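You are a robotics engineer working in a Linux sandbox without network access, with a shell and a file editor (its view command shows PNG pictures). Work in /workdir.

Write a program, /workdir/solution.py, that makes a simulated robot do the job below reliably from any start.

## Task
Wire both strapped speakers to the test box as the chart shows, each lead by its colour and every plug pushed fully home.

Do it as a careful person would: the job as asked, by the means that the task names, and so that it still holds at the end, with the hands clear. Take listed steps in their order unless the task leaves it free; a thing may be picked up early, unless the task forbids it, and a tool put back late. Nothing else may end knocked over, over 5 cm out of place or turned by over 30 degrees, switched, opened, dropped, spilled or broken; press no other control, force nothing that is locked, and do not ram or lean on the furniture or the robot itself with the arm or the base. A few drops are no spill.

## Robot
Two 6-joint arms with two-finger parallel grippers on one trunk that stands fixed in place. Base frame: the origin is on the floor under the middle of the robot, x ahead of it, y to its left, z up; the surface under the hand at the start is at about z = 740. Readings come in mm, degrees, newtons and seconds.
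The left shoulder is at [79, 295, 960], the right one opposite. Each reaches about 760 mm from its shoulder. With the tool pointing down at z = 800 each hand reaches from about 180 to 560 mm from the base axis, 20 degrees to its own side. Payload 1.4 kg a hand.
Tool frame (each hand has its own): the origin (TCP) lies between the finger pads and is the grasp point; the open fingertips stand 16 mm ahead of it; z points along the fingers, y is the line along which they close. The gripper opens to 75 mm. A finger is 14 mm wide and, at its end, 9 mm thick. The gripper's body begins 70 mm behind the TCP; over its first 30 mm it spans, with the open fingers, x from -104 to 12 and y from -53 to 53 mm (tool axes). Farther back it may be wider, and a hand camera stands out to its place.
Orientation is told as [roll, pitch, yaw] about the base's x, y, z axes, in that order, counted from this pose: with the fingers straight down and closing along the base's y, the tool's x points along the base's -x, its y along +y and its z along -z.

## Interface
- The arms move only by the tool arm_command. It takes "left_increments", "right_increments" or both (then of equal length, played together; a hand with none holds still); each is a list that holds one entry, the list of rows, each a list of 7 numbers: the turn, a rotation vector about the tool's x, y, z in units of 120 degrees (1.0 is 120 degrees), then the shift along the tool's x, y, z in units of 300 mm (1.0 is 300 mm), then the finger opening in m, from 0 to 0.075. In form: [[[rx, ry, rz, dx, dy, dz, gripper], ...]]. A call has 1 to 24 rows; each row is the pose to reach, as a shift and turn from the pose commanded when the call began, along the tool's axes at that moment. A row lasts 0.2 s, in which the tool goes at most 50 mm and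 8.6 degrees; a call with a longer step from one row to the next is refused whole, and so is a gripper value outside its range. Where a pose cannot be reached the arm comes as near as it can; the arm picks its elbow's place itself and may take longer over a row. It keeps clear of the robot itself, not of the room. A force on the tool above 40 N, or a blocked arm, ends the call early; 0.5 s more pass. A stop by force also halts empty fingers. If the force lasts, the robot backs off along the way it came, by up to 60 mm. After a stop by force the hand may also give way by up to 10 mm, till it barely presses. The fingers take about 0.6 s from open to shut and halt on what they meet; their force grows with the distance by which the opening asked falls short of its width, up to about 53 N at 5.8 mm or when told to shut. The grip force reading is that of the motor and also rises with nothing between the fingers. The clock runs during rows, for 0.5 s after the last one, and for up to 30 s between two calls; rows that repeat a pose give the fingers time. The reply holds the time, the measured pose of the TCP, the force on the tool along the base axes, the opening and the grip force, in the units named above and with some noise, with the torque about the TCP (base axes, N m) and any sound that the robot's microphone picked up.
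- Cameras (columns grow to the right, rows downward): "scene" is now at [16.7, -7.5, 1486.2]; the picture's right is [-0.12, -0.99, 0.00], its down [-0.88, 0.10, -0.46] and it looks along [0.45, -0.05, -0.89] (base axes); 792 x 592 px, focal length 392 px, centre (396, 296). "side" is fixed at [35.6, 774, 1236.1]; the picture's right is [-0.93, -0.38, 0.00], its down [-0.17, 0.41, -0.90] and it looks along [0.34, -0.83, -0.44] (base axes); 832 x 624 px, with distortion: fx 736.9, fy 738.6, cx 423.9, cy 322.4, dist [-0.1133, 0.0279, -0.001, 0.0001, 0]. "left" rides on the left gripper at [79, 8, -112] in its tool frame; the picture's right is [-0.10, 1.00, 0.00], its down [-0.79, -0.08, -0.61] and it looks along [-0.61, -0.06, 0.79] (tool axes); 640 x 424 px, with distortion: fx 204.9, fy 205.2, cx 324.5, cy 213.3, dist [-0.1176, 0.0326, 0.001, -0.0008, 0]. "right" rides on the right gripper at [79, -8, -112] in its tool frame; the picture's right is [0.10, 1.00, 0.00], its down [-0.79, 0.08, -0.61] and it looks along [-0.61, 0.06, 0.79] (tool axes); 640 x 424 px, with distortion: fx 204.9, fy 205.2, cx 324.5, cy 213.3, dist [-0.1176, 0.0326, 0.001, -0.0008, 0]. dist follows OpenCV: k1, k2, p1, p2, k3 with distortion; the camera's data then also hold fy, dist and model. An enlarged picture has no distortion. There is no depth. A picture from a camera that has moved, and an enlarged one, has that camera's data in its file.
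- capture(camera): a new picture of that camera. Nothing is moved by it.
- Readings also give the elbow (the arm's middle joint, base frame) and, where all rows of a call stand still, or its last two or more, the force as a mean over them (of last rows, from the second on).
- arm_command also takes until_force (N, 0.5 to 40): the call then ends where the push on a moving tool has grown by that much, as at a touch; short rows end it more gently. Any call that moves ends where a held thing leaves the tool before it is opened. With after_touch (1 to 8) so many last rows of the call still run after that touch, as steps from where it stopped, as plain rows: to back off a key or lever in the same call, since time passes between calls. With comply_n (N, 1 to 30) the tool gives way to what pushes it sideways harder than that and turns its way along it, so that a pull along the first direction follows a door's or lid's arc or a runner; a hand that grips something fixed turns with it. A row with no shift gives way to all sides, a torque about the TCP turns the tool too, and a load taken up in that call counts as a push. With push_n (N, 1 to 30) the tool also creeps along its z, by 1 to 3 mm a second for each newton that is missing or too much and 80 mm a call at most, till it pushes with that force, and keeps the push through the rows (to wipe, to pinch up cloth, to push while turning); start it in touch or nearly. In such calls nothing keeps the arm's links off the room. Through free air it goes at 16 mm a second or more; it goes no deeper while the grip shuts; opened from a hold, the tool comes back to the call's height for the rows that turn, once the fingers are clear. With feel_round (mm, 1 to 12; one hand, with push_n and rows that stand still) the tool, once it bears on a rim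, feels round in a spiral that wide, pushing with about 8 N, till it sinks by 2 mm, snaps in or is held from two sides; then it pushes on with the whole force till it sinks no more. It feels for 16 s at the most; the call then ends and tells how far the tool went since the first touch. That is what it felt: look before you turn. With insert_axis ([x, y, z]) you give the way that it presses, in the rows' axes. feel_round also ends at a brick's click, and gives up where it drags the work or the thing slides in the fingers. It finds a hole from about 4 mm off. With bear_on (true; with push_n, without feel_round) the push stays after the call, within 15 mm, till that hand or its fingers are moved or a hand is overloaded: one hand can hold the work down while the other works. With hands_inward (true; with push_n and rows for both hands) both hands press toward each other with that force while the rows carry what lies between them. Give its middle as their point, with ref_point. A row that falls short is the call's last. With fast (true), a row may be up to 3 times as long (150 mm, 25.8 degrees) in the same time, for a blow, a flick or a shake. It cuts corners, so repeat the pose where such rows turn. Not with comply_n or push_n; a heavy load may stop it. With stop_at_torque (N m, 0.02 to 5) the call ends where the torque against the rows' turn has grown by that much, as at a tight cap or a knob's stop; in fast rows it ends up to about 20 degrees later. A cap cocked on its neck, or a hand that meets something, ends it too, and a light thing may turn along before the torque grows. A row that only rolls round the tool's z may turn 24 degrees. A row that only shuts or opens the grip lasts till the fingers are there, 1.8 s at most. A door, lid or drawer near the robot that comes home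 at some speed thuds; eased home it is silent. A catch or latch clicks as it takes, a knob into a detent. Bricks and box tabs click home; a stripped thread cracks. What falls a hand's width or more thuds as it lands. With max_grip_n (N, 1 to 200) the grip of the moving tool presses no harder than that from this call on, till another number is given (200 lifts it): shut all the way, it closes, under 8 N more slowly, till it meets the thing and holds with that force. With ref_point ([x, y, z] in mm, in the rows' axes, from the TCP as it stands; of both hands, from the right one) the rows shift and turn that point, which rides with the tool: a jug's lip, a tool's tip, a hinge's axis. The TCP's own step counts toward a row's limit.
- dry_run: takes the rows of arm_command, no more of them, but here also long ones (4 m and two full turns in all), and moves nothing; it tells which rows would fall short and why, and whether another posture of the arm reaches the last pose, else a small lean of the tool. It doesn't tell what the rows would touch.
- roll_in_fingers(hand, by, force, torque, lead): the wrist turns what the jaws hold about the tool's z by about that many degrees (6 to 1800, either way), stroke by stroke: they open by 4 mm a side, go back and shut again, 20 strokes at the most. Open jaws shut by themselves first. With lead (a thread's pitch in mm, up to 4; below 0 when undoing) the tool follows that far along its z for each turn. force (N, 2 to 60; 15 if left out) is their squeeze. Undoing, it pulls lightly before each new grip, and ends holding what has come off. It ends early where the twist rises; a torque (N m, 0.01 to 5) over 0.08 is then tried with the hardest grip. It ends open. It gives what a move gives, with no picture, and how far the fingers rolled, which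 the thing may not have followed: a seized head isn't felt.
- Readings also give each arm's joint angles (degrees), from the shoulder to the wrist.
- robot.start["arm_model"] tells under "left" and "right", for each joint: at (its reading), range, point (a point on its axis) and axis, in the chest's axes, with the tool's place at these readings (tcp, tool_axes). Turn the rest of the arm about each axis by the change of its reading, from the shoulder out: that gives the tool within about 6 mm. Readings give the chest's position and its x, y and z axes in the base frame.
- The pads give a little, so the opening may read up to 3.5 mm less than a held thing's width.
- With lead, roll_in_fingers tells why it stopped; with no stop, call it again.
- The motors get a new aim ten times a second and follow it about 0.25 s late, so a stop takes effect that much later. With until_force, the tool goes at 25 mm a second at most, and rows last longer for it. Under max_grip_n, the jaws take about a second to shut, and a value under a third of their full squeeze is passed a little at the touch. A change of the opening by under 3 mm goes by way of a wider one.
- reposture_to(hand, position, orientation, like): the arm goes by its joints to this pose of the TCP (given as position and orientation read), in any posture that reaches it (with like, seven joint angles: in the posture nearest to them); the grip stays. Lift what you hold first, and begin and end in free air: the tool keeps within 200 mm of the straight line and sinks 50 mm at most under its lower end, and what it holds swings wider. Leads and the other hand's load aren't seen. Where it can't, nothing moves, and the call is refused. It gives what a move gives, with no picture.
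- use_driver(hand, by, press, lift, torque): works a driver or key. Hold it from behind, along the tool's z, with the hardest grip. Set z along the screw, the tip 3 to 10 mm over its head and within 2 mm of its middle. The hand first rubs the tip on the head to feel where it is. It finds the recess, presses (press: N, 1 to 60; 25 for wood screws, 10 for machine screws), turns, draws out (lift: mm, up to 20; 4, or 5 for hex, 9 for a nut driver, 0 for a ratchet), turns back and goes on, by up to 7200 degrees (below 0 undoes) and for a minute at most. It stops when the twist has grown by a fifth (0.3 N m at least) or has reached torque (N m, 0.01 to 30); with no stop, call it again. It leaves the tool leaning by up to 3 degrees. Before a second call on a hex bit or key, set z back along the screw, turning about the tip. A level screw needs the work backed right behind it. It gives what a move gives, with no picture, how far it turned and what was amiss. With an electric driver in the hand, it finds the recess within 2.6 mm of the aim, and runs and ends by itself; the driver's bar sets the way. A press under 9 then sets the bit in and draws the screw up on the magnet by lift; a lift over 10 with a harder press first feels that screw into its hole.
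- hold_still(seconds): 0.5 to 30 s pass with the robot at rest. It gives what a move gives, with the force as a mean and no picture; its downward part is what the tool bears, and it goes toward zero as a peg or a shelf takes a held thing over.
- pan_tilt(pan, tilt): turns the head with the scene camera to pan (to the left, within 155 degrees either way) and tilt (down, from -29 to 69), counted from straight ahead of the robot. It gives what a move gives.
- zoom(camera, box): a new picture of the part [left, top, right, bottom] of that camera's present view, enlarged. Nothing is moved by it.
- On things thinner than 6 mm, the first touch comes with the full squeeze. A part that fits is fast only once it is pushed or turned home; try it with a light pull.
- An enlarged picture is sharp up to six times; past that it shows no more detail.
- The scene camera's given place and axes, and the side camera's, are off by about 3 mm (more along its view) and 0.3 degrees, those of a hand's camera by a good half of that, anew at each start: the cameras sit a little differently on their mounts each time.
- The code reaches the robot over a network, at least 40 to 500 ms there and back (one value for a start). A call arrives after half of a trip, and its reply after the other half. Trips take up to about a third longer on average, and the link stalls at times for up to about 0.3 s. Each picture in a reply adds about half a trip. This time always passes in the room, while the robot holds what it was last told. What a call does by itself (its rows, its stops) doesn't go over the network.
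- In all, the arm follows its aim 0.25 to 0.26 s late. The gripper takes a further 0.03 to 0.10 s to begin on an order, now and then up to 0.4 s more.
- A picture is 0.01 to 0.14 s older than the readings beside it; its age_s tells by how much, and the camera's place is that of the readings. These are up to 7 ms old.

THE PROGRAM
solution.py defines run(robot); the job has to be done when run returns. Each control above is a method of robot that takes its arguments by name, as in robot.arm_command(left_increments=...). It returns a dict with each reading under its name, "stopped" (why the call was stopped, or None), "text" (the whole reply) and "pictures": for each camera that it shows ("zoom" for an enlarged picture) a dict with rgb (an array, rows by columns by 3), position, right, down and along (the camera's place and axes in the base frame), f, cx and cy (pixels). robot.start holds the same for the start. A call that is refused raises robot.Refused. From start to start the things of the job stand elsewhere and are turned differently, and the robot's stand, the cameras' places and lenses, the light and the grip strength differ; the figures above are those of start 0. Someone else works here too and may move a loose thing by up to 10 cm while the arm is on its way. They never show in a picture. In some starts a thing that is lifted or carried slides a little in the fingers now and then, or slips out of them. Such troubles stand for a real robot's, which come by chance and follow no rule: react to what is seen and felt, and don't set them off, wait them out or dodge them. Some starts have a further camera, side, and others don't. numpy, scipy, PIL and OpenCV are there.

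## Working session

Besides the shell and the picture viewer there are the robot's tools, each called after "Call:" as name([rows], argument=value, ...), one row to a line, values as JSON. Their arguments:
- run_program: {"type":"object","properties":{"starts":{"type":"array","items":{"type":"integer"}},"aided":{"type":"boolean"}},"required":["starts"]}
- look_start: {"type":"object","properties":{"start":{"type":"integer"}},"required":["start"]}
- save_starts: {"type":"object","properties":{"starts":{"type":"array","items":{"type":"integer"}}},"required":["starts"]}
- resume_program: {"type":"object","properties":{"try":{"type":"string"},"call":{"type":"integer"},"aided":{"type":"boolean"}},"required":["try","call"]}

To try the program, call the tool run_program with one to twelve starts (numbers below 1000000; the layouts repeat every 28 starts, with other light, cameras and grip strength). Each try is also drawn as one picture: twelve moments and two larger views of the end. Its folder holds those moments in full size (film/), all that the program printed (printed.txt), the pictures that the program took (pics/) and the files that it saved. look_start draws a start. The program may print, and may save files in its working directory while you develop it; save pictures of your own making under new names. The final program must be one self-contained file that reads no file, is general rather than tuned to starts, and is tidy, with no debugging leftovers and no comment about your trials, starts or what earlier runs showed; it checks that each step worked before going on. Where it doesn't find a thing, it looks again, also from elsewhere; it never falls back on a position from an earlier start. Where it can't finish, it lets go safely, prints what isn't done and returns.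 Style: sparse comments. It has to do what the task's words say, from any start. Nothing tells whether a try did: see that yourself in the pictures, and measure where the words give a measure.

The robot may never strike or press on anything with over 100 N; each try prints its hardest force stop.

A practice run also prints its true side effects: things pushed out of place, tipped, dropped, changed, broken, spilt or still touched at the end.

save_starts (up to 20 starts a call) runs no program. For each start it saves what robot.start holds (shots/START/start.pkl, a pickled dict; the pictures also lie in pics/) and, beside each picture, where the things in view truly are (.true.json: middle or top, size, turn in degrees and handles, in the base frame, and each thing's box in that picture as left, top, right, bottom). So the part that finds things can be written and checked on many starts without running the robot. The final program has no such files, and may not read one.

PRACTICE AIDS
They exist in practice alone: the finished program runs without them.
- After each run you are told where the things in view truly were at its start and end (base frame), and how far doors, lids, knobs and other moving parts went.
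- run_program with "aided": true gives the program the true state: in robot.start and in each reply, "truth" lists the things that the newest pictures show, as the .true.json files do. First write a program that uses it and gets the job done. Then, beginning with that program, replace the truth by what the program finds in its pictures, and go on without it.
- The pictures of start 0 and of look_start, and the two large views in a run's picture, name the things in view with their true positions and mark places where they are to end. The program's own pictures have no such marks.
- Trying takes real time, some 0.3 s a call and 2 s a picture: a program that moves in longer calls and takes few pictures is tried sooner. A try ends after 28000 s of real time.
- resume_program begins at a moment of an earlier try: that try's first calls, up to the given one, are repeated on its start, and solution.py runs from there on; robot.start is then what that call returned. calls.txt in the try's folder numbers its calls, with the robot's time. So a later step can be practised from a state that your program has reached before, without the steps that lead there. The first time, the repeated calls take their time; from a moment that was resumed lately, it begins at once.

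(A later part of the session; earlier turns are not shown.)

```bash
cd /workdir && cat src/d_arm.py src/e_grip.py
```

```text
# ---------------------------------------------------------------- arms

JOINTS = [0, 1, 3, 4, 5, 6]
STICTION = np.array([0.2, 0.6, 0.42, 0.4, 0.35, 0.3])
STIFFNESS = np.array([80.0, 80.0, 80.0, 10.0, 10.0, 10.0]) * 1000
# How far the readings may be off: joint zeros, joint play, the wrist's seat, the base, sag.
ZEROS, PLAY, SEAT, BASE, SAG = slice(0, 6), slice(6, 12), slice(12, 18), slice(18, 21), slice(21, 23)
ERROR_SIZES = np.r_[[0.7, 1.5, 1.2, 1.8, 1.8, 1.8], [0.12, 0.08, 0.08, 0.15, 0.25, 0.25],
                    [2.5] * 3, [0.25] * 3, [5.0] * 3, [0.6, 0.4]]


class Blocked(Exception):
    """A move couldn't be made as planned."""


def tool(yaw, tilt):
    """Axes of a hand that faces yaw, its fingers raised by tilt from straight down."""
    return frame(yaw, tilt) @ TOOL_DOWN


class Chain:
    """Kinematics of one arm."""

    def __init__(self, model, chest):
        self.home = np.array(model["at"])[JOINTS]
        self.limits = np.array(model["range"])[JOINTS].T
        self.points = chest(np.array(model["point"])[JOINTS])
        self.axes = unit(np.array(model["axis"], float)[JOINTS]) @ chest.R.T
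        self.tip = chest * Pose(model["tcp"], Rotation.from_matrix(np.array(model["tool_axes"]).T).as_matrix())

    def links(self, q):
        pose, points, axes = Pose(), [], []
        for point, axis, angle in zip(self.points, self.axes, q - self.home):
            points.append(pose(point))
            axes.append(pose.R @ axis)
            swing = turn(axis * angle)
            pose = pose * Pose(point - swing @ point, swing)
        return pose * self.tip, np.array(points), np.array(axes)

    def forward(self, q, errors=None):
        pose, points, axes = self.links(q)
        if errors is not None:
            bent = q + errors[ZEROS] + errors[PLAY]
            bent[1:3] += errors[SAG] * (np.cross(UP, points[5] - points[1:3]) * axes[1:3]).sum(1) / 300
            pose = self.links(bent)[0].nudged(errors[SEAT]).shifted(errors[BASE])
        return pose, np.r_[np.cross(axes, pose.p - points).T, 200 * axes.T]

    def solve(self, target, q, errors=None, margin=0.0):
        """The joint angles that come nearest to a pose, and by how many mm they miss it."""
        tried = []
        for _ in range(40):
            pose, slopes = self.forward(q, errors)
            miss = np.r_[target.p - pose.p, 200 * np.radians(turn_vector(target.R @ pose.R.T))]
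            tried.append((q, np.linalg.norm(miss)))
            step = np.degrees(np.linalg.solve(slopes.T @ slopes + 30 * np.eye(6), slopes.T @ miss))
            q = np.clip(q + step * 25 / max(25, np.abs(step).max()), self.limits[0] + margin, self.limits[1] - margin)
            if np.abs(q - tried[-1][0]).max() < 0.002:
                break
        return min(tried, key=lambda entry: entry[1])

    def allows(self, poses, zeros, elbow):
        """For many poses at once: whether the joints reach each, with the elbow bent by that much at least."""
        places, axes = np.array([pose.p for pose in poses]), np.array([pose.R for pose in poses])
        low, high = self.limits[0] + zeros + 3, self.limits[1] + zeros - 3
        low[2], high[2] = elbow, 168
        q = np.tile(self.home, (len(poses), 1))
        for _ in range(18):
            R, p, lines = np.tile(np.eye(3), (len(q), 1, 1)), np.zeros((len(q), 3)), []
            for point, axis, angles in zip(self.points, self.axes, (q - self.home).T):
                lines.append((p + R @ point, R @ axis))
                R = R @ Rotation.from_rotvec(np.outer(angles, axis), degrees=True).as_matrix()
                p = lines[-1][0] - R @ point
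            tip, twist = p + R @ self.tip.p, Rotation.from_matrix(axes @ (R @ self.tip.R).transpose(0, 2, 1))
            miss = np.c_[places - tip, 200 * twist.as_rotvec()]
            slopes = np.stack([np.c_[np.cross(axis, tip - point), 200 * axis] for point, axis in lines], 1)
            step = np.degrees(np.linalg.solve(slopes @ slopes.transpose(0, 2, 1) + 30 * np.eye(6),
                                              slopes @ miss[..., None])[..., 0])
            q = np.clip(q + step * 25 / np.maximum(25, np.abs(step).max(1, keepdims=True)), low, high)
        return np.linalg.norm(miss, axis=1) < 1.0


class Arm:
    """One arm, moved in true poses: what its camera sees corrects its readings."""

    def __init__(self, robot, side):
        self.robot, self.side = robot, side
        self.sign = 1 if side == "left" else -1
        start = robot.start
        self.chain = Chain(start["arm_model"][side], Pose(start["chest position"], np.array(start["chest axes"]).T))
        self.forget()
        self.heard, self.aim_known = "", True
        self.read(start)
        self.aim, self.q_seen, self.opening = self.reading, self.q, self.width
        self.lens = View(start["pictures"][side]) if side in start["pictures"] else self.picture()
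        self.mount = self.reading.inverse() * self.lens.pose

    def forget(self):
        self.errors, self.doubt = np.zeros(len(ERROR_SIZES)), np.diag(ERROR_SIZES ** 2)

    def read(self, reply):
        turned = Rotation.from_euler("xyz", reply[self.side + "_orientation"], degrees=True).as_matrix()
        self.reading = Pose(reply[self.side + "_position"], turned @ TOOL_DOWN)
        self.angles = [float(angle) for angle in reply[self.side + "_joint angles"]]
        self.q = self.chain.solve(self.reading, np.array(self.angles)[JOINTS])[0]
        self.width, self.force = reply[self.side + "_width"], reply[self.side + "_ft_force"]
        self.heard += reply.get("heard", "")

    def pose_at(self, q):
        return self.chain.forward(q, self.errors)[0]

    @property
    def pose(self):
        return self.pose_at(self.q)

    def angles_for(self, pose, near):
        return self.chain.solve(pose, near, self.errors, margin=1.5)

    def reach(self, poses, elbow=15.0):
        return self.chain.allows(poses, self.errors[ZEROS], elbow)

    def reaches(self, *poses, elbow=15.0):
        return self.reach(poses, elbow).all()

    def may_follow(self, path):
        """Whether the robot lets the arm pass through these joint angles."""
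        aims = [self.chain.forward(q)[0] for q in path[::-(len(path) // 24 + 1)][::-1]]
        return "fall short" not in self.robot.dry_run(**self.rows(aims))["text"]

    def can_go(self, *poses):
        """Whether the arm keeps clear of the robot's own body at these poses, with a little to spare."""
        return self.may_follow([self.angles_for(pose.shifted([-6, 0, 0]), self.chain.home)[0] for pose in poses])

    def rows(self, aims):
        rows, twist = [], np.zeros(3)
        for step in (self.aim.inverse() * aim for aim in aims):
            short = turn_vector(step.R)
            twist = min(short, short - 360 * unit(short + 1e-9), key=lambda way: np.linalg.norm(way - twist))
            rows.append([*map(float, twist / 120), *map(float, step.p / 300), min(self.opening, 75.0) / 1000])
        return {self.side + "_increments": [rows]}

    def command(self, aims, **options):
        """Send the tool through these commanded poses in one call. Returns why it stopped, if it did."""
        reply = self.robot.arm_command(**self.rows(aims), **options)
        self.read(reply)
        trouble = reply["stopped"] or ("out of reach" if "out of reach" in reply["text"] else None)
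        self.aim = self.reading if trouble else aims[-1]
        self.aim_known &= not (trouble or "push_n" in options)
        note_move(self, reply, options)  #dev
        return trouble

    def relax(self, shift=(0, 0, 0)):
        """Take all load off the joints and make the commanded pose known again."""
        target = self.reading.shifted(shift)
        orientation = Rotation.from_matrix(target.R @ TOOL_DOWN).as_euler("xyz", degrees=True)
        try:
            reply = self.robot.reposture_to(hand=self.side, position=target.p.tolist(),
                                            orientation=orientation.tolist(), like=self.angles)
        except self.robot.Refused:
            self.command(self.steps(self.aim, target))
            return
        self.read(reply)
        self.aim, self.aim_known = self.reading if reply["stopped"] else target, True
        note_move(self, reply, 'relax')  #dev

    @staticmethod
    def steps(first, last):
        count = int(max(np.divide(first.gap(last), (48.0, 8.3)))) + 1
        return [first.toward(last, k / count) for k in range(1, count + 1)]

    def follow(self, path):
        """Move through these joint angles, leading each joint by its friction."""
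        aims, lead = [self.aim], self.chain.solve(self.aim, self.q)[0] - self.q
        for before, q in zip([self.q, *path], path):
            lead = np.clip(lead + 4 * (q - before), np.minimum(-STICTION, lead), np.maximum(STICTION, lead))
            aims += self.steps(aims[-1], self.chain.forward(np.clip(q + lead, *self.chain.limits))[0])
        for first in range(1, len(aims), 24):
            trouble = self.command(aims[first:first + 24])
            if trouble:
                raise Blocked(f"the {self.side} arm was stopped: {trouble}")

    def go(self, *targets, pace=30.0):
        """Move in straight lines, pace mm a row."""
        path = [self.q]
        for first, last in zip((self.pose, *targets), targets):
            count = int(max(np.divide(first.gap(last), (pace, 5.5)))) + 1
            for k in range(1, count + 1):
                q, miss = self.angles_for(first.toward(last, k / count), path[-1])
                if miss > 10:
                    raise Blocked(f"the {self.side} arm's joints don't go that far")
                path.append(q)
        self.follow(path[1:])

    def paths_to(self, target):
        """Ways to a far pose, in joint angles: a straight one, bowed ones, and a plain swing of the joints."""
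        start, (end, miss) = self.pose, self.angles_for(target, self.chain.home)
        if miss > 10:
            return
        count = int(max(start.gap(target)[0] / 35, np.abs(end - self.q).max() / 6)) + 1
        shares = np.arange(1, count + 1) / count
        swing = self.q + np.outer(shares, end - self.q)
        for bow in ([0, 0, 0], [0, 0, 60], [50, 0, 0], [80, 0, 80], [-50, 0, 0]):
            places = start.p + np.outer(shares, target.p - start.p) + np.outer(np.sin(np.pi * shares), bow)
            path, misses = zip(*[self.angles_for(Pose(p, self.pose_at(q).R), q) for p, q in zip(places, swing)])
            if max(misses) < miss + 3:
                yield path
        yield swing

    def bracing(self, point, force):
        """How far each soft joint must be led to bear a force at point without giving way."""
        pose, slopes = self.chain.forward(self.q, self.errors)
        return np.degrees(np.r_[force, np.cross(point - pose.p, force) / 200] @ slopes / STIFFNESS)

    def press(self, target, point, force):
        """Step toward target and add a light force at point."""
        step = self.chain.solve(target, self.q, self.errors)[0] - self.q + self.bracing(point, force)
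        q = self.chain.solve(self.aim, self.q)[0]
        parts = int(np.abs(step).max() / 1.5) + 1
        return self.command([self.chain.forward(q + step * (k + 1) / parts)[0] for k in range(parts)])

    def push(self, point, axis, force, added):
        """Creep along axis till the push is force; the joints are braced for what is added."""
        q, step = self.chain.solve(self.aim, self.q)[0], self.bracing(point, axis * added)
        axis = self.reading.R @ self.pose.R.T @ axis
        aims = [self.chain.forward(q + step * min(1, k / 5))[0] for k in range(1, 17)]
        aims = [aim.shifted(axis * ((self.aim.p - aim.p) @ axis)) for aim in aims]
        return self.command(aims, push_n=force, insert_axis=(axis @ self.aim.R).tolist())

    def settle(self, target, within=0.7, tries=3):
        for _ in range(tries):
            distance, angle = self.pose.gap(target)
            if distance < within and angle < within:
                break
            self.go(target)

    def lower(self, target, beyond=0):
        """Go down to target, and on by up to beyond; stop where something bears. True if so."""
        for depth in range(0, beyond + 1, 2):
            goal = target.shifted(-UP * depth)
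            try:
                self.go(goal, pace=3)
            except Blocked:
                return True
            if self.force[2] > 9 and self.pose.p[2] > goal.p[2] + 1:
                return True
        return False

    def grip(self, opening, force=200):
        self.opening = opening
        if self.command([self.aim] * 3, max_grip_n=force):
            self.command([self.aim] * 3, max_grip_n=force)

    def shut(self, widest):
        """Close gently, and squeeze only once the fingers have come together as far as they should."""
        for _ in range(2):
            self.grip(0.0, force=7)
            note('gentle', self.width)  #dev
            if self.width < widest:
                self.grip(0.0)
                return
            self.relax(1.5 * UP)
        self.grip(self.width + 8)
        raise Blocked("something stops the fingers")

    def picture(self, box=None):
        if box is None:
            return View(self.robot.capture(camera=self.side)["pictures"][self.side])
        return View(self.robot.zoom(camera=self.side, box=box)["pictures"]["zoom"])

    def look(self, point=None, times=1.0):
        """A picture from the hand, enlarged about a point if one is given, with its true pose."""
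        self.lens.pose = self.pose * self.mount
        view = self.picture(None if point is None else self.lens.box_at(point, times))
        view.pose = self.pose * self.mount
        return view

    def learn(self, view, points, pixels, noise):
        """Update the arm's errors from known points in its newest picture (a Kalman step), if they fit."""
        keep = np.ones(len(self.errors))
        keep[PLAY] = np.exp(-np.abs(self.q - self.q_seen) / 3)
        expected = self.errors * keep
        doubt = self.doubt * np.outer(keep, keep) + np.diag((1 - keep ** 2) * ERROR_SIZES ** 2)
        root = np.linalg.cholesky(doubt)

        def misses(step):
            view.pose = self.chain.forward(self.q, expected + root @ step)[0] * self.mount
            miss = (view.project(points) - pixels) / np.reshape(noise, (-1, 1))
            return np.r_[(miss / (1 + (miss ** 2).sum(1, keepdims=True) / 9) ** 0.25).ravel(), step]

        fit = least_squares(misses, np.zeros(len(expected)), method="lm", max_nfev=600)
        fits = 2 * fit.cost < 25 + 3 * len(points)
        if fits:
            self.errors, self.q_seen = expected + root @ fit.x, self.q
            self.doubt = root @ np.linalg.inv(fit.jac.T @ fit.jac) @ root.T
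        note("learn", len(points), "cost %.1f" % (2 * fit.cost), "step %.1f" % (fit.x @ fit.x), fits or 'REJECTED', self.errors.round(1))  #dev
        return fits


# ---------------------------------------------------------------- grips and free room

FINGER = np.array([[7, 16], [-7, 16], [-32, 6], [-51, -12], [-75, -50], [-98, -53], [-98, -70], [12, -70]], float)
PAD = np.array([0.0, 0.0, 12.0])
PLATE_X = 138.0
CORD_PLACES = (-34, -52, -76, -106)
LEAD_LENGTH = 645.0


def loop_points(corners, step=4.0):
    corners = np.asarray(corners, float)
    return np.concatenate([np.linspace(a, b, int(np.linalg.norm(b - a) / step) + 1, endpoint=False)
                           for a, b in zip(corners, np.roll(corners, -1, 0))])


@functools.lru_cache(None)
def hand_points(opening):
    """Points on the edges of the fingers, the gripper's body, its camera and the wrist."""
    def slices(edge, ys):
        return [np.c_[edge[:, 0], y + 0 * edge[:, 0], edge[:, 1]] for y in ys]

    finger = loop_points(FINGER)
    thickness = np.interp(finger[:, 1], [-50, 16], [15.5, 9])
    return np.concatenate(
        slices(finger, [sign * (opening / 2 + k * thickness) for sign in (1, -1) for k in (0, 0.5, 1)])
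        + slices(loop_points([[12, -70], [-104, -70], [-104, -100], [12, -100]], 8), np.linspace(-52, 52, 11))
        + slices([79, -112] + 16 * circle(12), np.linspace(-21, 21, 5))
        + slices(loop_points([[35, -100], [-35, -100], [-35, -200], [35, -200]], 15), (-35, 0, 35)))


@dataclass(frozen=True)
class Grip:
    """How the open hand stands to a lying plug before it shuts, on its body or on the cord behind it."""
    tilt: float = 46.0
    roll: float = 0.0
    swing: float = 0.0
    opening: float = 34.0
    aside: float = 0.0
    ahead: float = -9.0
    rise: float = 0.0

    def pose(self):
        axes = frame(self.swing, 0, self.roll) @ tool(0, self.tilt)
        place = np.array([self.ahead, self.aside, 0]) - axes @ PAD
        place[2] = 1.2 + self.rise - BODY[2] - (hand_points(self.opening) @ axes[2]).min()
        return Pose(place, axes)

    @property
    def held(self):
        """The plug's pose in the hand once the fingers have drawn it straight."""
        return replace(self, swing=180 * round(self.swing / 180), aside=0).pose.inverse()

    @property
    def on_cord(self):
        return self.ahead in CORD_PLACES

    @property
    def fits_socket(self):
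        """Only a level hand, far back on the plug, stays off the device's front."""
        return replace(self, opening=Grip.opening, rise=0) == Grip()

    @property
    def cost(self):
        place = 0.4 - self.ahead / 120 if self.on_cord else abs(self.ahead + 3) / 40
        return (place + 0.6 * (not self.fits_socket) + (46 - self.tilt) / 150 + abs(self.roll) / 14 + self.rise / 14
                + abs(self.aside) / 15 + min(abs(self.swing) / 30, 1.2) + 0.2 * (self.opening < 30))


def all_grips():
    spans = [(34, 0), (25, 0), (50, 9), (50, -9), (75, 24), (75, -24)]
    grips = [Grip(tilt, roll, swing, opening, aside, ahead, rise)
             for tilt, (roll, rise), swing, (opening, aside), ahead
             in itertools.product((46, 23, 0), [(0, 0), (0, 5), (9, 0), (-9, 0), (17, 0), (-17, 0)],
                                  (0, 20, -20, 180), spans, (-9, -2, 7))
             if (opening + 9) * np.sin(np.radians(abs(roll))) < 10]
    return grips + [Grip(tilt, 0, swing, opening, 0, ahead) for tilt, swing, opening, ahead
                    in itertools.product((46, 23, 0), (0, 180), (20, 13), CORD_PLACES)]


GRIPS = all_grips()
PINCHES = [grip for grip in GRIPS if grip.ahead == CORD_PLACES[0]]


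class Ground:
    """A map of the table: how high things stand on it and where cords lie."""
    XS, YS = np.arange(100.0, 760.0, 2), np.arange(-640.0, 640.0, 2)

    def __init__(self, bench, seated, loose, sights):
        plane = grid(self.XS, self.YS, TABLE_Z + 3)
        x, y, _ = np.moveaxis(bench.pose.inverse()(plane), -1, 0)
        heights = 160.0 * (plane[..., 0] < PLATE_X)
        along = bench.along
        for left, right, top in ((along[0] + 45, along[1] - 45, 92), (155, -155, 98),
                                 (along[8] + 55, along[9] - 55, 102)):
            heights[(x > 0) & (y < left) & (y > right)] = top
        self.leads = {colour: np.zeros(heights.shape, np.float32) for colour in COLOURS}
        for (view, masks), colour in itertools.product(sights, COLOURS):
            mask, pixels = masks[colour][..., 0].copy(), view.project(plane)
            for plug in loose[colour]:
                outline = view.project(plug(PLUG_PARTS[0] * [1.1, 1.2, 1.2])).round().astype(np.int32)
                cv2.fillConvexPoly(mask, cv2.convexHull(outline), 0)
            seen = sample(mask, pixels) * (view.inside(pixels) & (heights == 0))
            self.leads[colour] = np.maximum(self.leads[colour], seen)
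        for index in seated:
            heights = np.maximum(heights, np.interp(-x, [42, 110], [55, 0]) * (np.abs(y - along[index]) < 8))
        self.plugs = np.zeros(heights.shape, np.float32)
        for plug in sum(loose.values(), []):
            self.plugs[np.all(np.abs(plug.inverse()(plane)) < BODY + 1.5, -1)] = 2 * BODY[2]
        self.cords = {colour: plane[ndimage.uniform_filter(layer, 5) > 0.3][::4, :2] for colour, layer in self.leads.items()}
        self.litter = np.max(list(self.leads.values()), 0) + 0.4 * self.plugs
        self.tight = np.maximum(ndimage.maximum_filter(heights, 3), self.plugs).astype(np.float32)
        self.roomy = np.max([ndimage.maximum_filter(heights * 1.04, 7), self.plugs,
                             ndimage.maximum_filter(heights * 1.06 * (x > 0), 11)], 0).astype(np.float32)

    def at(self, layer, points):
        return sample(layer, (points[..., 1::-1] - [self.YS[0], self.XS[0]]) / 2)

    def headroom(self, layer, pose, opening):
        points = pose(hand_points(opening))
        return np.min(points[:, 2] - TABLE_Z - self.at(layer, points))

    def clears(self, layer, pose, opening):
        return self.headroom(layer, pose, opening) >= 0

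    def clutter(self, plugs, grip):
        """Area of cord, in square centimetres, that the fingers would sweep at each plug; other plugs count more."""
        length, free = (8, 4) if grip.on_cord else (10, 9.5)
        span = np.arange(-grip.opening / 2 - 10, grip.opening / 2 + 10.1, 2) + grip.aside
        patch = grid(np.arange(-length, length + 0.1, 2) + grip.ahead, span[np.abs(span) > free], 0).reshape(-1, 3)
        return 0.04 * self.at(self.litter, np.array([plug(patch) for plug in plugs])).sum(-1)

    def crossing(self, colour, plug, middle, half):
        """From 0 to 1: how surely a cord lies across this stretch of a plug; its own shows only on the pin."""
        points = grid(np.arange(-half, half + 1, 2) + middle, np.arange(-8, 9, 2), 0)
        cover = sum(self.at(layer, plug(points)) * ((lead != colour) | (points[..., 0] > BODY[0] + 3))
                    for lead, layer in self.leads.items())
        return min(cover.mean() * half / 1.6, 1)

    def trace(self, colour, plug, length):
        """Follow a plug's cord. Returns its pose at each place behind the plug where it shows."""
        pose, bends, found = plug * Pose([-28, 0, 0]), np.arange(-28, 29, 4), {}
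        strip = grid(-np.arange(2, 15, 2), [-1.2, 0, 1.2], 0)
        for place in range(-34, -length - 1, -6):
            options = [pose * Pose(R=frame(bend)) for bend in bends]
            shares = self.at(self.leads[colour], np.array([option(strip) for option in options])).mean((1, 2))
            best = np.argmax(shares - np.abs(bends) / 150)
            pose = options[best] * Pose([-6, 0, 0])
            if shares[best] > 0.55:
                found[place] = pose
        return found

    def cord_end(self, colour, avoid):
        """Where a cord passes out of sight, away from the given places: a guess at a plug that wasn't found."""
        mask, plane = self.leads[colour], grid(self.XS, self.YS, TABLE_Z + BODY[2])
        pull = np.stack([ndimage.gaussian_filter(mask, 6, order) for order in ((1, 0), (0, 1))], -1)
        score = np.linalg.norm(pull, axis=2) / (ndimage.gaussian_filter(mask, 6) + 0.03) * (mask > 0.6)
        for place in avoid:
            score *= np.clip(np.linalg.norm((plane - place)[..., :2], axis=2) / 80, 0.1, 1) ** 2
        best = np.unravel_index(score.argmax(), score.shape)
        return Pose(plane[best], frame(heading(-pull[best]))) * Pose([22, 0, 0])
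```

```bash
cd /workdir && sed -n 1,380p src/f_task.py
```

```text
# ---------------------------------------------------------------- the job

CARRY_Z = 838.0
MAX_ROUNDS = 70
HOME_GAP = 1.2
EDGEWISE = 16.8  # A wider grip holds the plug across its diagonal.


def raised(pose, height):
    return pose.shifted(UP * height)


def at_height(pose, z):
    return raised(pose, z - pose.p[2])


def laying(spot, held):
    """The hand's pose that brings a held plug, or else the fingertips, to just above the table at a spot."""
    pose = spot * held.inverse()
    return raised(pose, TABLE_Z + 3 - min(pose(hand_points(14.0))[:, 2].min(), spot.p[2] - BODY[2]))


def pin_length(index):
    return POWER_PIN if SOCKETS[index].endswith(("V", "DC IN")) else AUDIO_PIN


@dataclass
class Plan:
    """Bring a plug to a socket, or else to a handier spot on the table, or tug its cord to a pose of the hand."""
    colour: str
    plug: Pose
    arm: Arm
    grip: Grip
    handle: Pose
    cost: float
    socket: int = None
    spot: Pose = None
    tug: Pose = None


class Wiring:
    def __init__(self, robot):
        self.robot = robot
        self.arms = [Arm(robot, "left"), Arm(robot, "right")]
        self.chart, self.served, self.home, self.setbacks = {}, {}, set(), []
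        self.plan, self.pushed, self.guesses, self.ground = None, [], [], None
        self.colour, self.held = None, None
        self.head_error = np.zeros(3)
        self.loose, self.laid = {colour: [] for colour in COLOURS}, {colour: [] for colour in COLOURS}

    # ------------------------------------------------------------ looking

    def scene(self, box=None):
        if box is None:
            view = View(self.robot.capture(camera="scene")["pictures"]["scene"])
        else:
            view = View(self.robot.zoom(camera="scene", box=box)["pictures"]["zoom"])
        view.pose = view.pose.shifted(self.head_error)
        return view

    def find_things(self):
        """Find the sockets and read the chart, turning the head if the first look fails."""
        for pan, tilt in ((0, 60), (0, 54), (10, 58), (-10, 58)):
            self.robot.pan_tilt(pan=pan, tilt=tilt)
            self.head, self.head_error = self.scene(), np.zeros(3)
            rough = find_bench(self.scene(self.head.box_around([[350, 470, 740], [350, -470, 740], [700, 0, 800]])))
            fine = rough and refine_bench(rough, [
                self.scene(self.head.box_at(rough.pose([0, y, 0]), 2000 / self.head.f[0])) for y in (0, 250, -270)])
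            if fine:
                self.bench, self.head_error = fine
                middle = self.bench.pose([230, 0, 90])
                view = self.scene(self.head.box_at(middle, 1050 / self.head.f[0]))
                self.chart = read_chart(view, (middle - view.pose.p) @ view.pose.R[:, 2]) or {}
                note('bench', pstr(self.bench.pose), self.bench.along, self.head_error, self.chart)  #dev
            if self.chart:
                return
        raise Blocked("the sockets or the chart weren't found")

    def seated_pose(self, index, gap=0.0):
        return self.bench.pose * Pose([-BODY[0] - gap, self.bench.along[index], 0])

    def shadow(self, plug):
        """Where the head sees a plug against the table."""
        ray = plug.p - self.head.pose.p
        return plug.shifted(ray * (TABLE_Z + BODY[2] - plug.p[2]) / ray[2])

    def survey(self, views, least=0.5):
        """Note which plugs stick in their sockets, which lie loose, and what is in the way."""
        sights = [(view, lead_masks(view)) for view in views]
        self.seated = set()
        for (index, colour), (view, masks) in itertools.product(self.chart.items(), sights[:2]):
            centres = self.seated_pose(index)(grid(np.arange(-11, 4), [-1.5, 0, 1.5], [-2, 0]).reshape(-1, 3))
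            if view.inside(view.project(centres), 15).all():
                likeness = plug_likeness(view, masks[colour], centres, self.bench.pose.R).max()
                if likeness > (0.2 if index in self.home else 0.45):
                    self.seated.add(index)
        self.home &= self.seated
        xs, ys = np.arange(140.0, self.bench.pose.p[0] + 50), np.arange(-560.0, 560.0)
        fronts = [self.shadow(self.seated_pose(index)) for index in range(len(SOCKETS))]
        for colour in COLOURS:
            wanted, known, plugs = len(self.free_sockets(colour)), self.loose[colour], []
            found = [(score + 0.2 * any(plug.gap(other)[0] < 15 for other in known), plug, view)
                     for view, masks in sights if wanted for score, plug in level_plugs(view, masks[colour], xs, ys)]
            self.loose[colour] = plugs
            for score, plug, view in sorted(found, key=lambda entry: -entry[0]):
                on_table = plug.p[0] < self.bench.pose.p[0] - 10 or all(plug.gap(other)[0] > 32 for other in fronts)
                if score > least and on_table and len(plugs) < wanted and all(plug.gap(other)[0] > 12 for other in plugs):
                    pose, share = fit_plug(view, colour, plug, plug, [3, 3, 0.1, 0.1, 0.1, 15], 2.0)
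                    plugs.append(pose if share > 0.4 else plug)
                    if score < 0.7 or share < 0.6: note('weak', colour, pstr(pose), round(score, 2), round(share, 2))  #dev
        self.ground = Ground(self.bench, self.seated, self.loose, sights)
        note('SURVEY seated', sorted(self.seated), 'home', sorted(self.home), ' '.join('%s(%.0f,%.0f|%.0f)' % (c[0], *p.p[:2], heading(p.R[:, 0])) for c in self.loose for p in self.loose[c]))  #dev

    def table_views(self):
        face, middle = self.bench.pose.p[:2]
        return [self.scene(self.head.box_around([[180, y, 740] for y in ys] + [[face + 20, middle, 800]]))
                for ys in ((540, middle - 30), (middle + 30, -540))]

    def hidden_views(self):
        """Pictures from the hands of the strip that the robot's own base hides from the head."""
        views = []
        for arm in self.arms:
            for y in (110, 330):
                self.travel(arm, Pose([300, arm.sign * y, 950], tool(0, -5)))
                views.append(arm.look([220, arm.sign * y, TABLE_Z], 2))
            self.park(arm)
        return views

    def sight(self, arm, reach, least=1, times=1.0):
        """Correct the arm's idea of its pose by the sockets that its camera sees. Returns how many it used.

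        The count is negative if they don't fit what was learnt before.
        """
        ahead = self.bench.pose.inverse()(arm.pose([0, 0, 100]))
        view = arm.look(self.bench.pose([0, 0.7 * ahead[1], 0]), times) if times > 1 else arm.look()
        matches = match_sockets(view, self.bench, reach)
        note('sockets', [int(i) for i, _ in matches])  #dev
        if len(matches) < least:
            return 0
        indices, pixels = zip(*matches)
        fits = arm.learn(view, self.bench.sockets()[list(indices)], np.array(pixels), 0.35 * times)
        return len(matches) if fits else -len(matches)

    def calibrate(self, arm):
        """Look at the sockets from several places. Only a long row of them can't be mistaken at first."""
        arm.opening, seen = 0.0, 0
        for x, y, z, yaw, tilt in 2 * [(-75, 20, 55, -15, 40), (-130, 170, 110, 0, 30), (-120, 60, 60, -50, 30),
                                       (-70, 230, 50, -10, 40), (-70, 90, 50, 0, 40)]:
            pose = self.bench.pose * Pose([x, arm.sign * y, z], tool(arm.sign * yaw, tilt))
            if not seen:
                arm.forget()
            if seen < 20 and arm.reaches(pose) and arm.can_go(pose):
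                self.travel(arm, pose)
                count = self.sight(arm, 25, 2, 1.5) if seen else self.sight(arm, 50, 6, 1.5)
                seen = 0 if count < 0 and seen < 12 else seen + max(count, 0)
        self.park(arm)
        if seen < 12:
            raise Blocked(f"the {arm.side} hand's camera doesn't find the sockets")

    def gap(self, index):
        """How far a seated plug stands off its socket, as the head sees it."""
        view = self.scene(self.head.box_at(self.bench.socket(index), 6))
        flush = self.seated_pose(index)
        fits = [fit_plug(view, self.chart[index], self.seated_pose(index, gap), flush, [8, 1, 0.3, 3, 1.5, 3], 2)
                for gap in (0, 4, 8)]
        pose, share = max(fits, key=lambda fit: fit[1])
        note('GAP', index, pstr(flush.inverse() * pose), round(share, 2))  #dev
        return -flush.inverse()(pose.p)[0]

    # ------------------------------------------------------------ planning

    def free_sockets(self, colour):
        return [index for index in self.chart if self.chart[index] == colour and index not in self.seated]

    def servers(self, index):
        """The arms that can push a plug into this socket, the nearer one first."""
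        poses = [self.seated_pose(index, gap) * Grip().pose for gap in (55, -3)]
        arms = sorted(self.arms, key=lambda arm: -arm.sign * poses[0].p[1])
        return [arm for arm in arms if arm.reaches(*poses, elbow=30) and arm.can_go(raised(poses[0], 40), *poses)]

    def can_pick(self, arm, plug, grip):
        pose = plug * grip.pose
        return arm.reaches(raised(pose, 100), pose) and arm.can_go(*(raised(pose, z) for z in (100, 65, 30, 0)))

    def failures(self, plug):
        return [plan.grip for plan in self.setbacks if plan.plug.gap(plug)[0] < 25]

    def ways_to_grip(self, colour, plug, grips):
        """The arms and grips that have room at a plug, best first; those like one that failed come later."""
        ground, ways, failed = self.ground, [], self.failures(plug)
        cord, crossed = ground.trace(colour, plug, -min(CORD_PLACES)), ground.crossing(colour, plug, 0, 22) > 0.5
        for grip in grips:
            if grip.on_cord and grip.ahead not in cord:
                continue
            handle = cord[grip.ahead] * Pose([-grip.ahead, 0, 0]) if grip.on_cord else plug
            pose = handle * grip.pose
            if all(ground.clears(ground.tight, pose, width) for width in [grip.opening] + [4] * grip.on_cord):
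                cost = grip.cost + ground.clutter([handle], grip)[0] * (0.7 if grip.rise and not crossed else 2.0)
                cost += 3 * ground.crossing(colour, handle, grip.ahead, 16)
                cost += (1.2 + 2 * len(failed)) * (not ground.clears(ground.roomy, pose, grip.opening))
                cost += sum(0.3 * ((grip == other) + (grip.ahead == other.ahead) + (grip.on_cord == other.on_cord))
                            for other in failed)
                yaw = wrap(heading(handle.R[:, 0]) + grip.swing)
                ways += [(cost + max(arm.sign * yaw - 20, 0) / 100, arm, grip, handle) for arm in self.arms]
        ways.sort(key=lambda way: way[0])
        poses = [handle * grip.pose for _, _, grip, handle in ways] or [plug]
        reach = {arm: arm.reach(poses) for arm in self.arms}
        return [way for k, way in enumerate(ways) if reach[way[1]][k]]

    def covered(self, plug, start, end):
        """How many other loose plugs a cord between these points would lie on or next to."""
        line = np.linspace(start, end, 16)
        return sum(np.exp(-((line - other.p)[:, :2] ** 2).sum(1).min() / 40 ** 2)
                   for other in sum(self.loose.values(), []) if other.gap(plug)[0] > 5)

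    def upset(self, colour, plug, place):
        """How much the cord would drag at other leads' loose plugs as this plug is taken to a place."""
        cord = np.r_[self.ground.cords[colour], [plug.p[:2], plug([-60, 0, 0])[:2]]]
        pull = max(np.linalg.norm(place[:2] - cord.mean(0)) - np.linalg.norm(plug.p[:2] - cord.mean(0)), 0)
        swept = cv2.convexHull(np.float32(np.r_[cord, [place[:2]]]))
        gaps = [-cv2.pointPolygonTest(swept, tuple(other.p[:2]), True)
                for lead, others in self.loose.items() if lead != colour for other in others]
        return (0.2 + pull / 150) * np.exp(-(np.maximum(gaps, 0) / (25 + pull / 15)) ** 2).sum()

    def harm(self, colour, plug, index):
        """How much harder the other loose plugs would be to get at once this one sits in that socket."""
        foot = self.seated_pose(index, 80).p
        return self.upset(colour, plug, foot) + self.covered(plug, self.bench.socket(index), foot)

    def spots(self, colour, plug, takers):
        """Places to lay a plug down, best first: each one's cost and the poses in which it may come to rest there."""
        ground, face, tail = self.ground, self.bench.pose.p[0], plug([-150, 0, 0])
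        around = grid(np.arange(-30, 35, 3), np.arange(-30, 31, 3), 0).reshape(-1, 3)
        costs, options = [], []
        for x, y in itertools.product(np.arange(face - 85, max(face - 235, 240), -15), range(-260, 261, 20)):
            place = np.array([x, y, TABLE_Z + BODY[2]])
            cost = (self.covered(plug, tail, place) + 0.6 * self.upset(colour, plug, place) + 0.2 * (x > face - 110)
                    + 0.04 * ground.at(ground.litter, place + around).sum() + np.linalg.norm(place - plug.p) / 300
                    + max((plug.p - place) @ plug.R[:, 0] - 30, 0) / 60 + max(min(plug.p[0], face - 130) - x, 0) / 150
                    + sum(np.exp(-(np.linalg.norm(place - spot.p) / 60) ** 2) for spot in self.laid[colour]))
            for yaw in range(-90, 91, 15):
                # Once let go, the plug swings part of the way into line with its cord and slides back a little.
                strain = wrap(heading(place - tail) - yaw)
                if abs(strain) < 135:
                    costs.append(cost + abs(strain) / 200)
                    options.append([Pose(place - back * unit(place - tail), frame(yaw + share * strain))
                                    for share, back in ((0, 0), (0.3, 0), (0.65, 20))])
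        ups = [pose * Grip().pose for poses in options for pose in poses[1:]]
        handy = np.max([taker.reach(ups, elbow=25).reshape(-1, 2).sum(1) for taker in takers], 0)
        costs += 1.5 * ground.clutter([poses[1] for poses in options], Grip()) + np.array([4, 1, 0])[handy]
        return [(costs[k], options[k]) for k in np.argsort(costs)]

    def over_spot(self, spot, held):
        """Where the hand begins to lay a plug down. One that dangles is laid out by drawing the hand back."""
        dangle = max(np.linalg.norm(held.p) - 45, 0)
        return at_height(spot * held.inverse(), CARRY_Z - 15 + 0.6 * dangle).shifted(dangle * spot.R[:, 0])

    def find_spot(self, arm, held, spots, takers):
        """The best spot where arm can lay a plug down and, if it may be, a taker can pick it up; its cost first."""
        downs, best, tried = [laying(poses[0], held) for _, poses in spots], (np.inf, None), 0
        for (cost, poses), down in itertools.compress(zip(spots, downs), arm.reach(downs)):
            if cost >= best[0] or tried == 40:
                break
            if not all(self.ground.clears(self.ground.roomy, pose, 34)
                       for pose in (down, poses[1] * Grip().pose, poses[2] * Grip().pose)):
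                continue
            over = self.over_spot(poses[0], held)
            if arm.reaches(over) and arm.can_go(over, over.toward(down, 0.5), down):
                tried += 1
                cost += min(sum(1.5 * (not self.can_pick(taker, pose, Grip())) for pose in poses[1:]) for taker in takers)
                best = min(best, (cost, poses[0]), key=lambda entry: entry[0])
        return best

    def sockets_for(self, colour, plug):
        """A plug's free sockets, the best first; one that the lead's other plug could go straight to is left to it."""
        others = [other for other in self.loose[colour] if other is not plug]
        return sorted(self.free_sockets(colour), key=lambda index: self.harm(colour, plug, index) + 0.7 * any(
            arm.reaches(other * Grip().pose) for other in others for arm in self.served[index]))

    def plan_for(self, colour, plug, grips=GRIPS):
        sockets, hopeless, spots = self.sockets_for(colour, plug), set(), None
        for cost, arm, grip, handle in self.ways_to_grip(colour, plug, grips):
            kind = (arm, grip.tilt, grip.swing == 180, grip.on_cord and grip.ahead)
            if kind in hopeless or not self.can_pick(arm, handle, grip):
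                continue
            note('  way', round(cost, 2), grip, arm.side)  #dev
            for index in sockets if grip.fits_socket else []:
                for server in self.served[index]:
                    if server is arm or self.can_pick(server, plug, grip):
                        cost = 0.4 * cost + self.harm(colour, plug, index)
                        return Plan(colour, plug, server, grip, handle, cost, socket=index)
            takers = self.served[sockets[0]]
            spots = spots or self.spots(colour, plug, takers)
            toll, spot = self.find_spot(arm, grip.held, spots, takers)
            if spot:
                cost = 0.3 * (cost + toll) + self.harm(colour, plug, sockets[0])
                return Plan(colour, plug, arm, grip, handle, cost, spot=spot)
            hopeless.add(kind)
        return None

    def other_ends(self, colour, plug):
        ends = [self.seated_pose(index) for index in self.seated if self.chart[index] == colour]
        return ends + [other for other in self.loose[colour] if other is not plug]

    def tug_aims(self, colour, plug, length):
        """Places for a hand that pulls a plug by this length of cord, best first, with their costs."""
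        face = self.bench.pose.p[0]
        aims = grid(np.arange(face - 90, 240, -25), np.arange(-360, 361, 30), TABLE_Z + np.array([50, 110, 170]))
        aims = aims.reshape(-1, 3)
        for end in self.other_ends(colour, plug):
            aims = aims[np.linalg.norm(aims - end([-30, 0, 0]), axis=1) < LEAD_LENGTH - length - 70]
        away, trail = (plug.p - aims)[:, :2], length - 15 - 0.75 * (aims[:, 2] - TABLE_Z)
        distance = np.linalg.norm(away, axis=1)
        rests = aims[:, :2] + unit(away) * trail[:, None]
        outside = np.linalg.norm(rests - np.clip(rests, [270, -250], [face - 130, 250]), axis=1)
        litter = self.ground.at(ndimage.uniform_filter(self.ground.litter, 30), rests[None])[0] if len(aims) else 0
        costs = outside / 30 + 8 * litter + distance / 400 + (aims[:, 2] - TABLE_Z) / 300 + length / 200
        return [(costs[k], aims[k]) for k in np.argsort(costs) if 30 < trail[k] < distance[k] - 40]

    def plan_tug(self, colour, plug):
        """Pinch a cord wherever there is room and pull its plug, which is hard to get at, into the open."""
        ground, best = self.ground, None
        far = [(LEAD_LENGTH + place, pose) for end in self.other_ends(colour, plug)
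               for place, pose in ground.trace(colour, self.shadow(end), 520).items()]
        near = [(-place, pose) for place, pose in ground.trace(colour, plug, 400).items()
                if all(np.linalg.norm(pose.p - other.p) > 6 for _, other in far)]
        pinches = [(length, pose) for length, pose in near + far if length < LEAD_LENGTH - 150]
        options = [(self.tug_aims(colour, plug, length), pose * Pose([34, 0, 0])) for length, pose in pinches[::3]]
        for aims, stand_in in sorted([option for option in options if option[0]], key=lambda option: option[0][0][0]):
            if best and aims[0][0] + 1.3 > best.cost:
                break
            for cost, arm, grip, handle in self.ways_to_grip(colour, stand_in, PINCHES)[:6]:
                cost += sum(plan.handle.gap(handle)[0] < 40 for plan in self.setbacks)
                if (best and cost + aims[0][0] > best.cost) or not self.can_pick(arm, handle, grip):
                    continue
                yaw = arm.sign * np.clip(arm.sign * wrap(heading(handle.R[:, 0]) + grip.swing), -70, 0)
                for toll, aim in aims[:25]:
                    high = Pose(aim, tool(yaw, 23))
                    low = at_height(high, TABLE_Z + 28)
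                    if ground.clears(ground.roomy, low, 30) and arm.reaches(high, low) and arm.can_go(high, low):
                        if not best or cost + toll < best.cost:
                            best = Plan(colour, plug, arm, grip, handle, cost + toll, tug=high)
                        break
        return best and replace(best, cost=0.3 * best.cost)

    def rank(self, colour, plug):
        """Plugs near the devices come first, as their cords will stay clear of the others."""
        depth = self.bench.pose.p[0] - plug.p[0]
        return (depth / 70 - (depth < 85) - 0.7 * any(plug.gap(spot)[0] < 60 for spot in self.laid[colour])
                + 0.5 * self.ground.crossing(colour, plug, -6, 20) + 0.5 * len(self.failures(plug)))

    def choose(self):
        """The plan that is easiest and does the least harm."""
        queue = [(self.rank(colour, plug), min(self.harm(colour, plug, index) for index in self.free_sockets(colour)),
                  colour, plug) for colour, plugs in self.loose.items() for plug in plugs]
        best = (np.inf, None)
        for rank, harm, colour, plug in sorted(queue, key=lambda entry: entry[0] + entry[1]):
            if rank + harm + 0.12 > best[0]:
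                break
            first, second = (self.plan_for, self.plan_tug)[::-1 if len(self.failures(plug)) > 2 else 1]
            plan = first(colour, plug) or second(colour, plug)
            if plan: note('  option', colour, pstr(plug), '%.2f %.2f %.2f' % (rank, harm, plan.cost), plan.socket, plan.spot and pstr(plan.spot))  #dev
            if plan and rank + plan.cost < best[0]:
                best = (rank + plan.cost, plan)
        return best[1]

    def plan_for_lost(self):
        """Follow the cord of a plug that can't be seen to where it passes out of sight, and pull it from there."""
        for attempt, colour in itertools.product(range(3), COLOURS):
            if len(self.loose[colour]) < len(self.free_sockets(colour)):
                ends = [self.shadow(end) for end in self.other_ends(colour, None)]
                cord = self.ground.trace(colour, ends[0], 610) if ends and not attempt else {}
                if len(cord) > 35:
                    guess = cord[min(cord)] * Pose([-30, 0, 0], frame(180))
                else:
                    guess = self.ground.cord_end(colour, [plug.p for plug in ends + self.guesses[-2:]])
                    self.guesses.append(guess)
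                note('GUESS', colour, pstr(guess), len(cord))  #dev
                plan = self.plan_tug(colour, guess)
                if plan:
```

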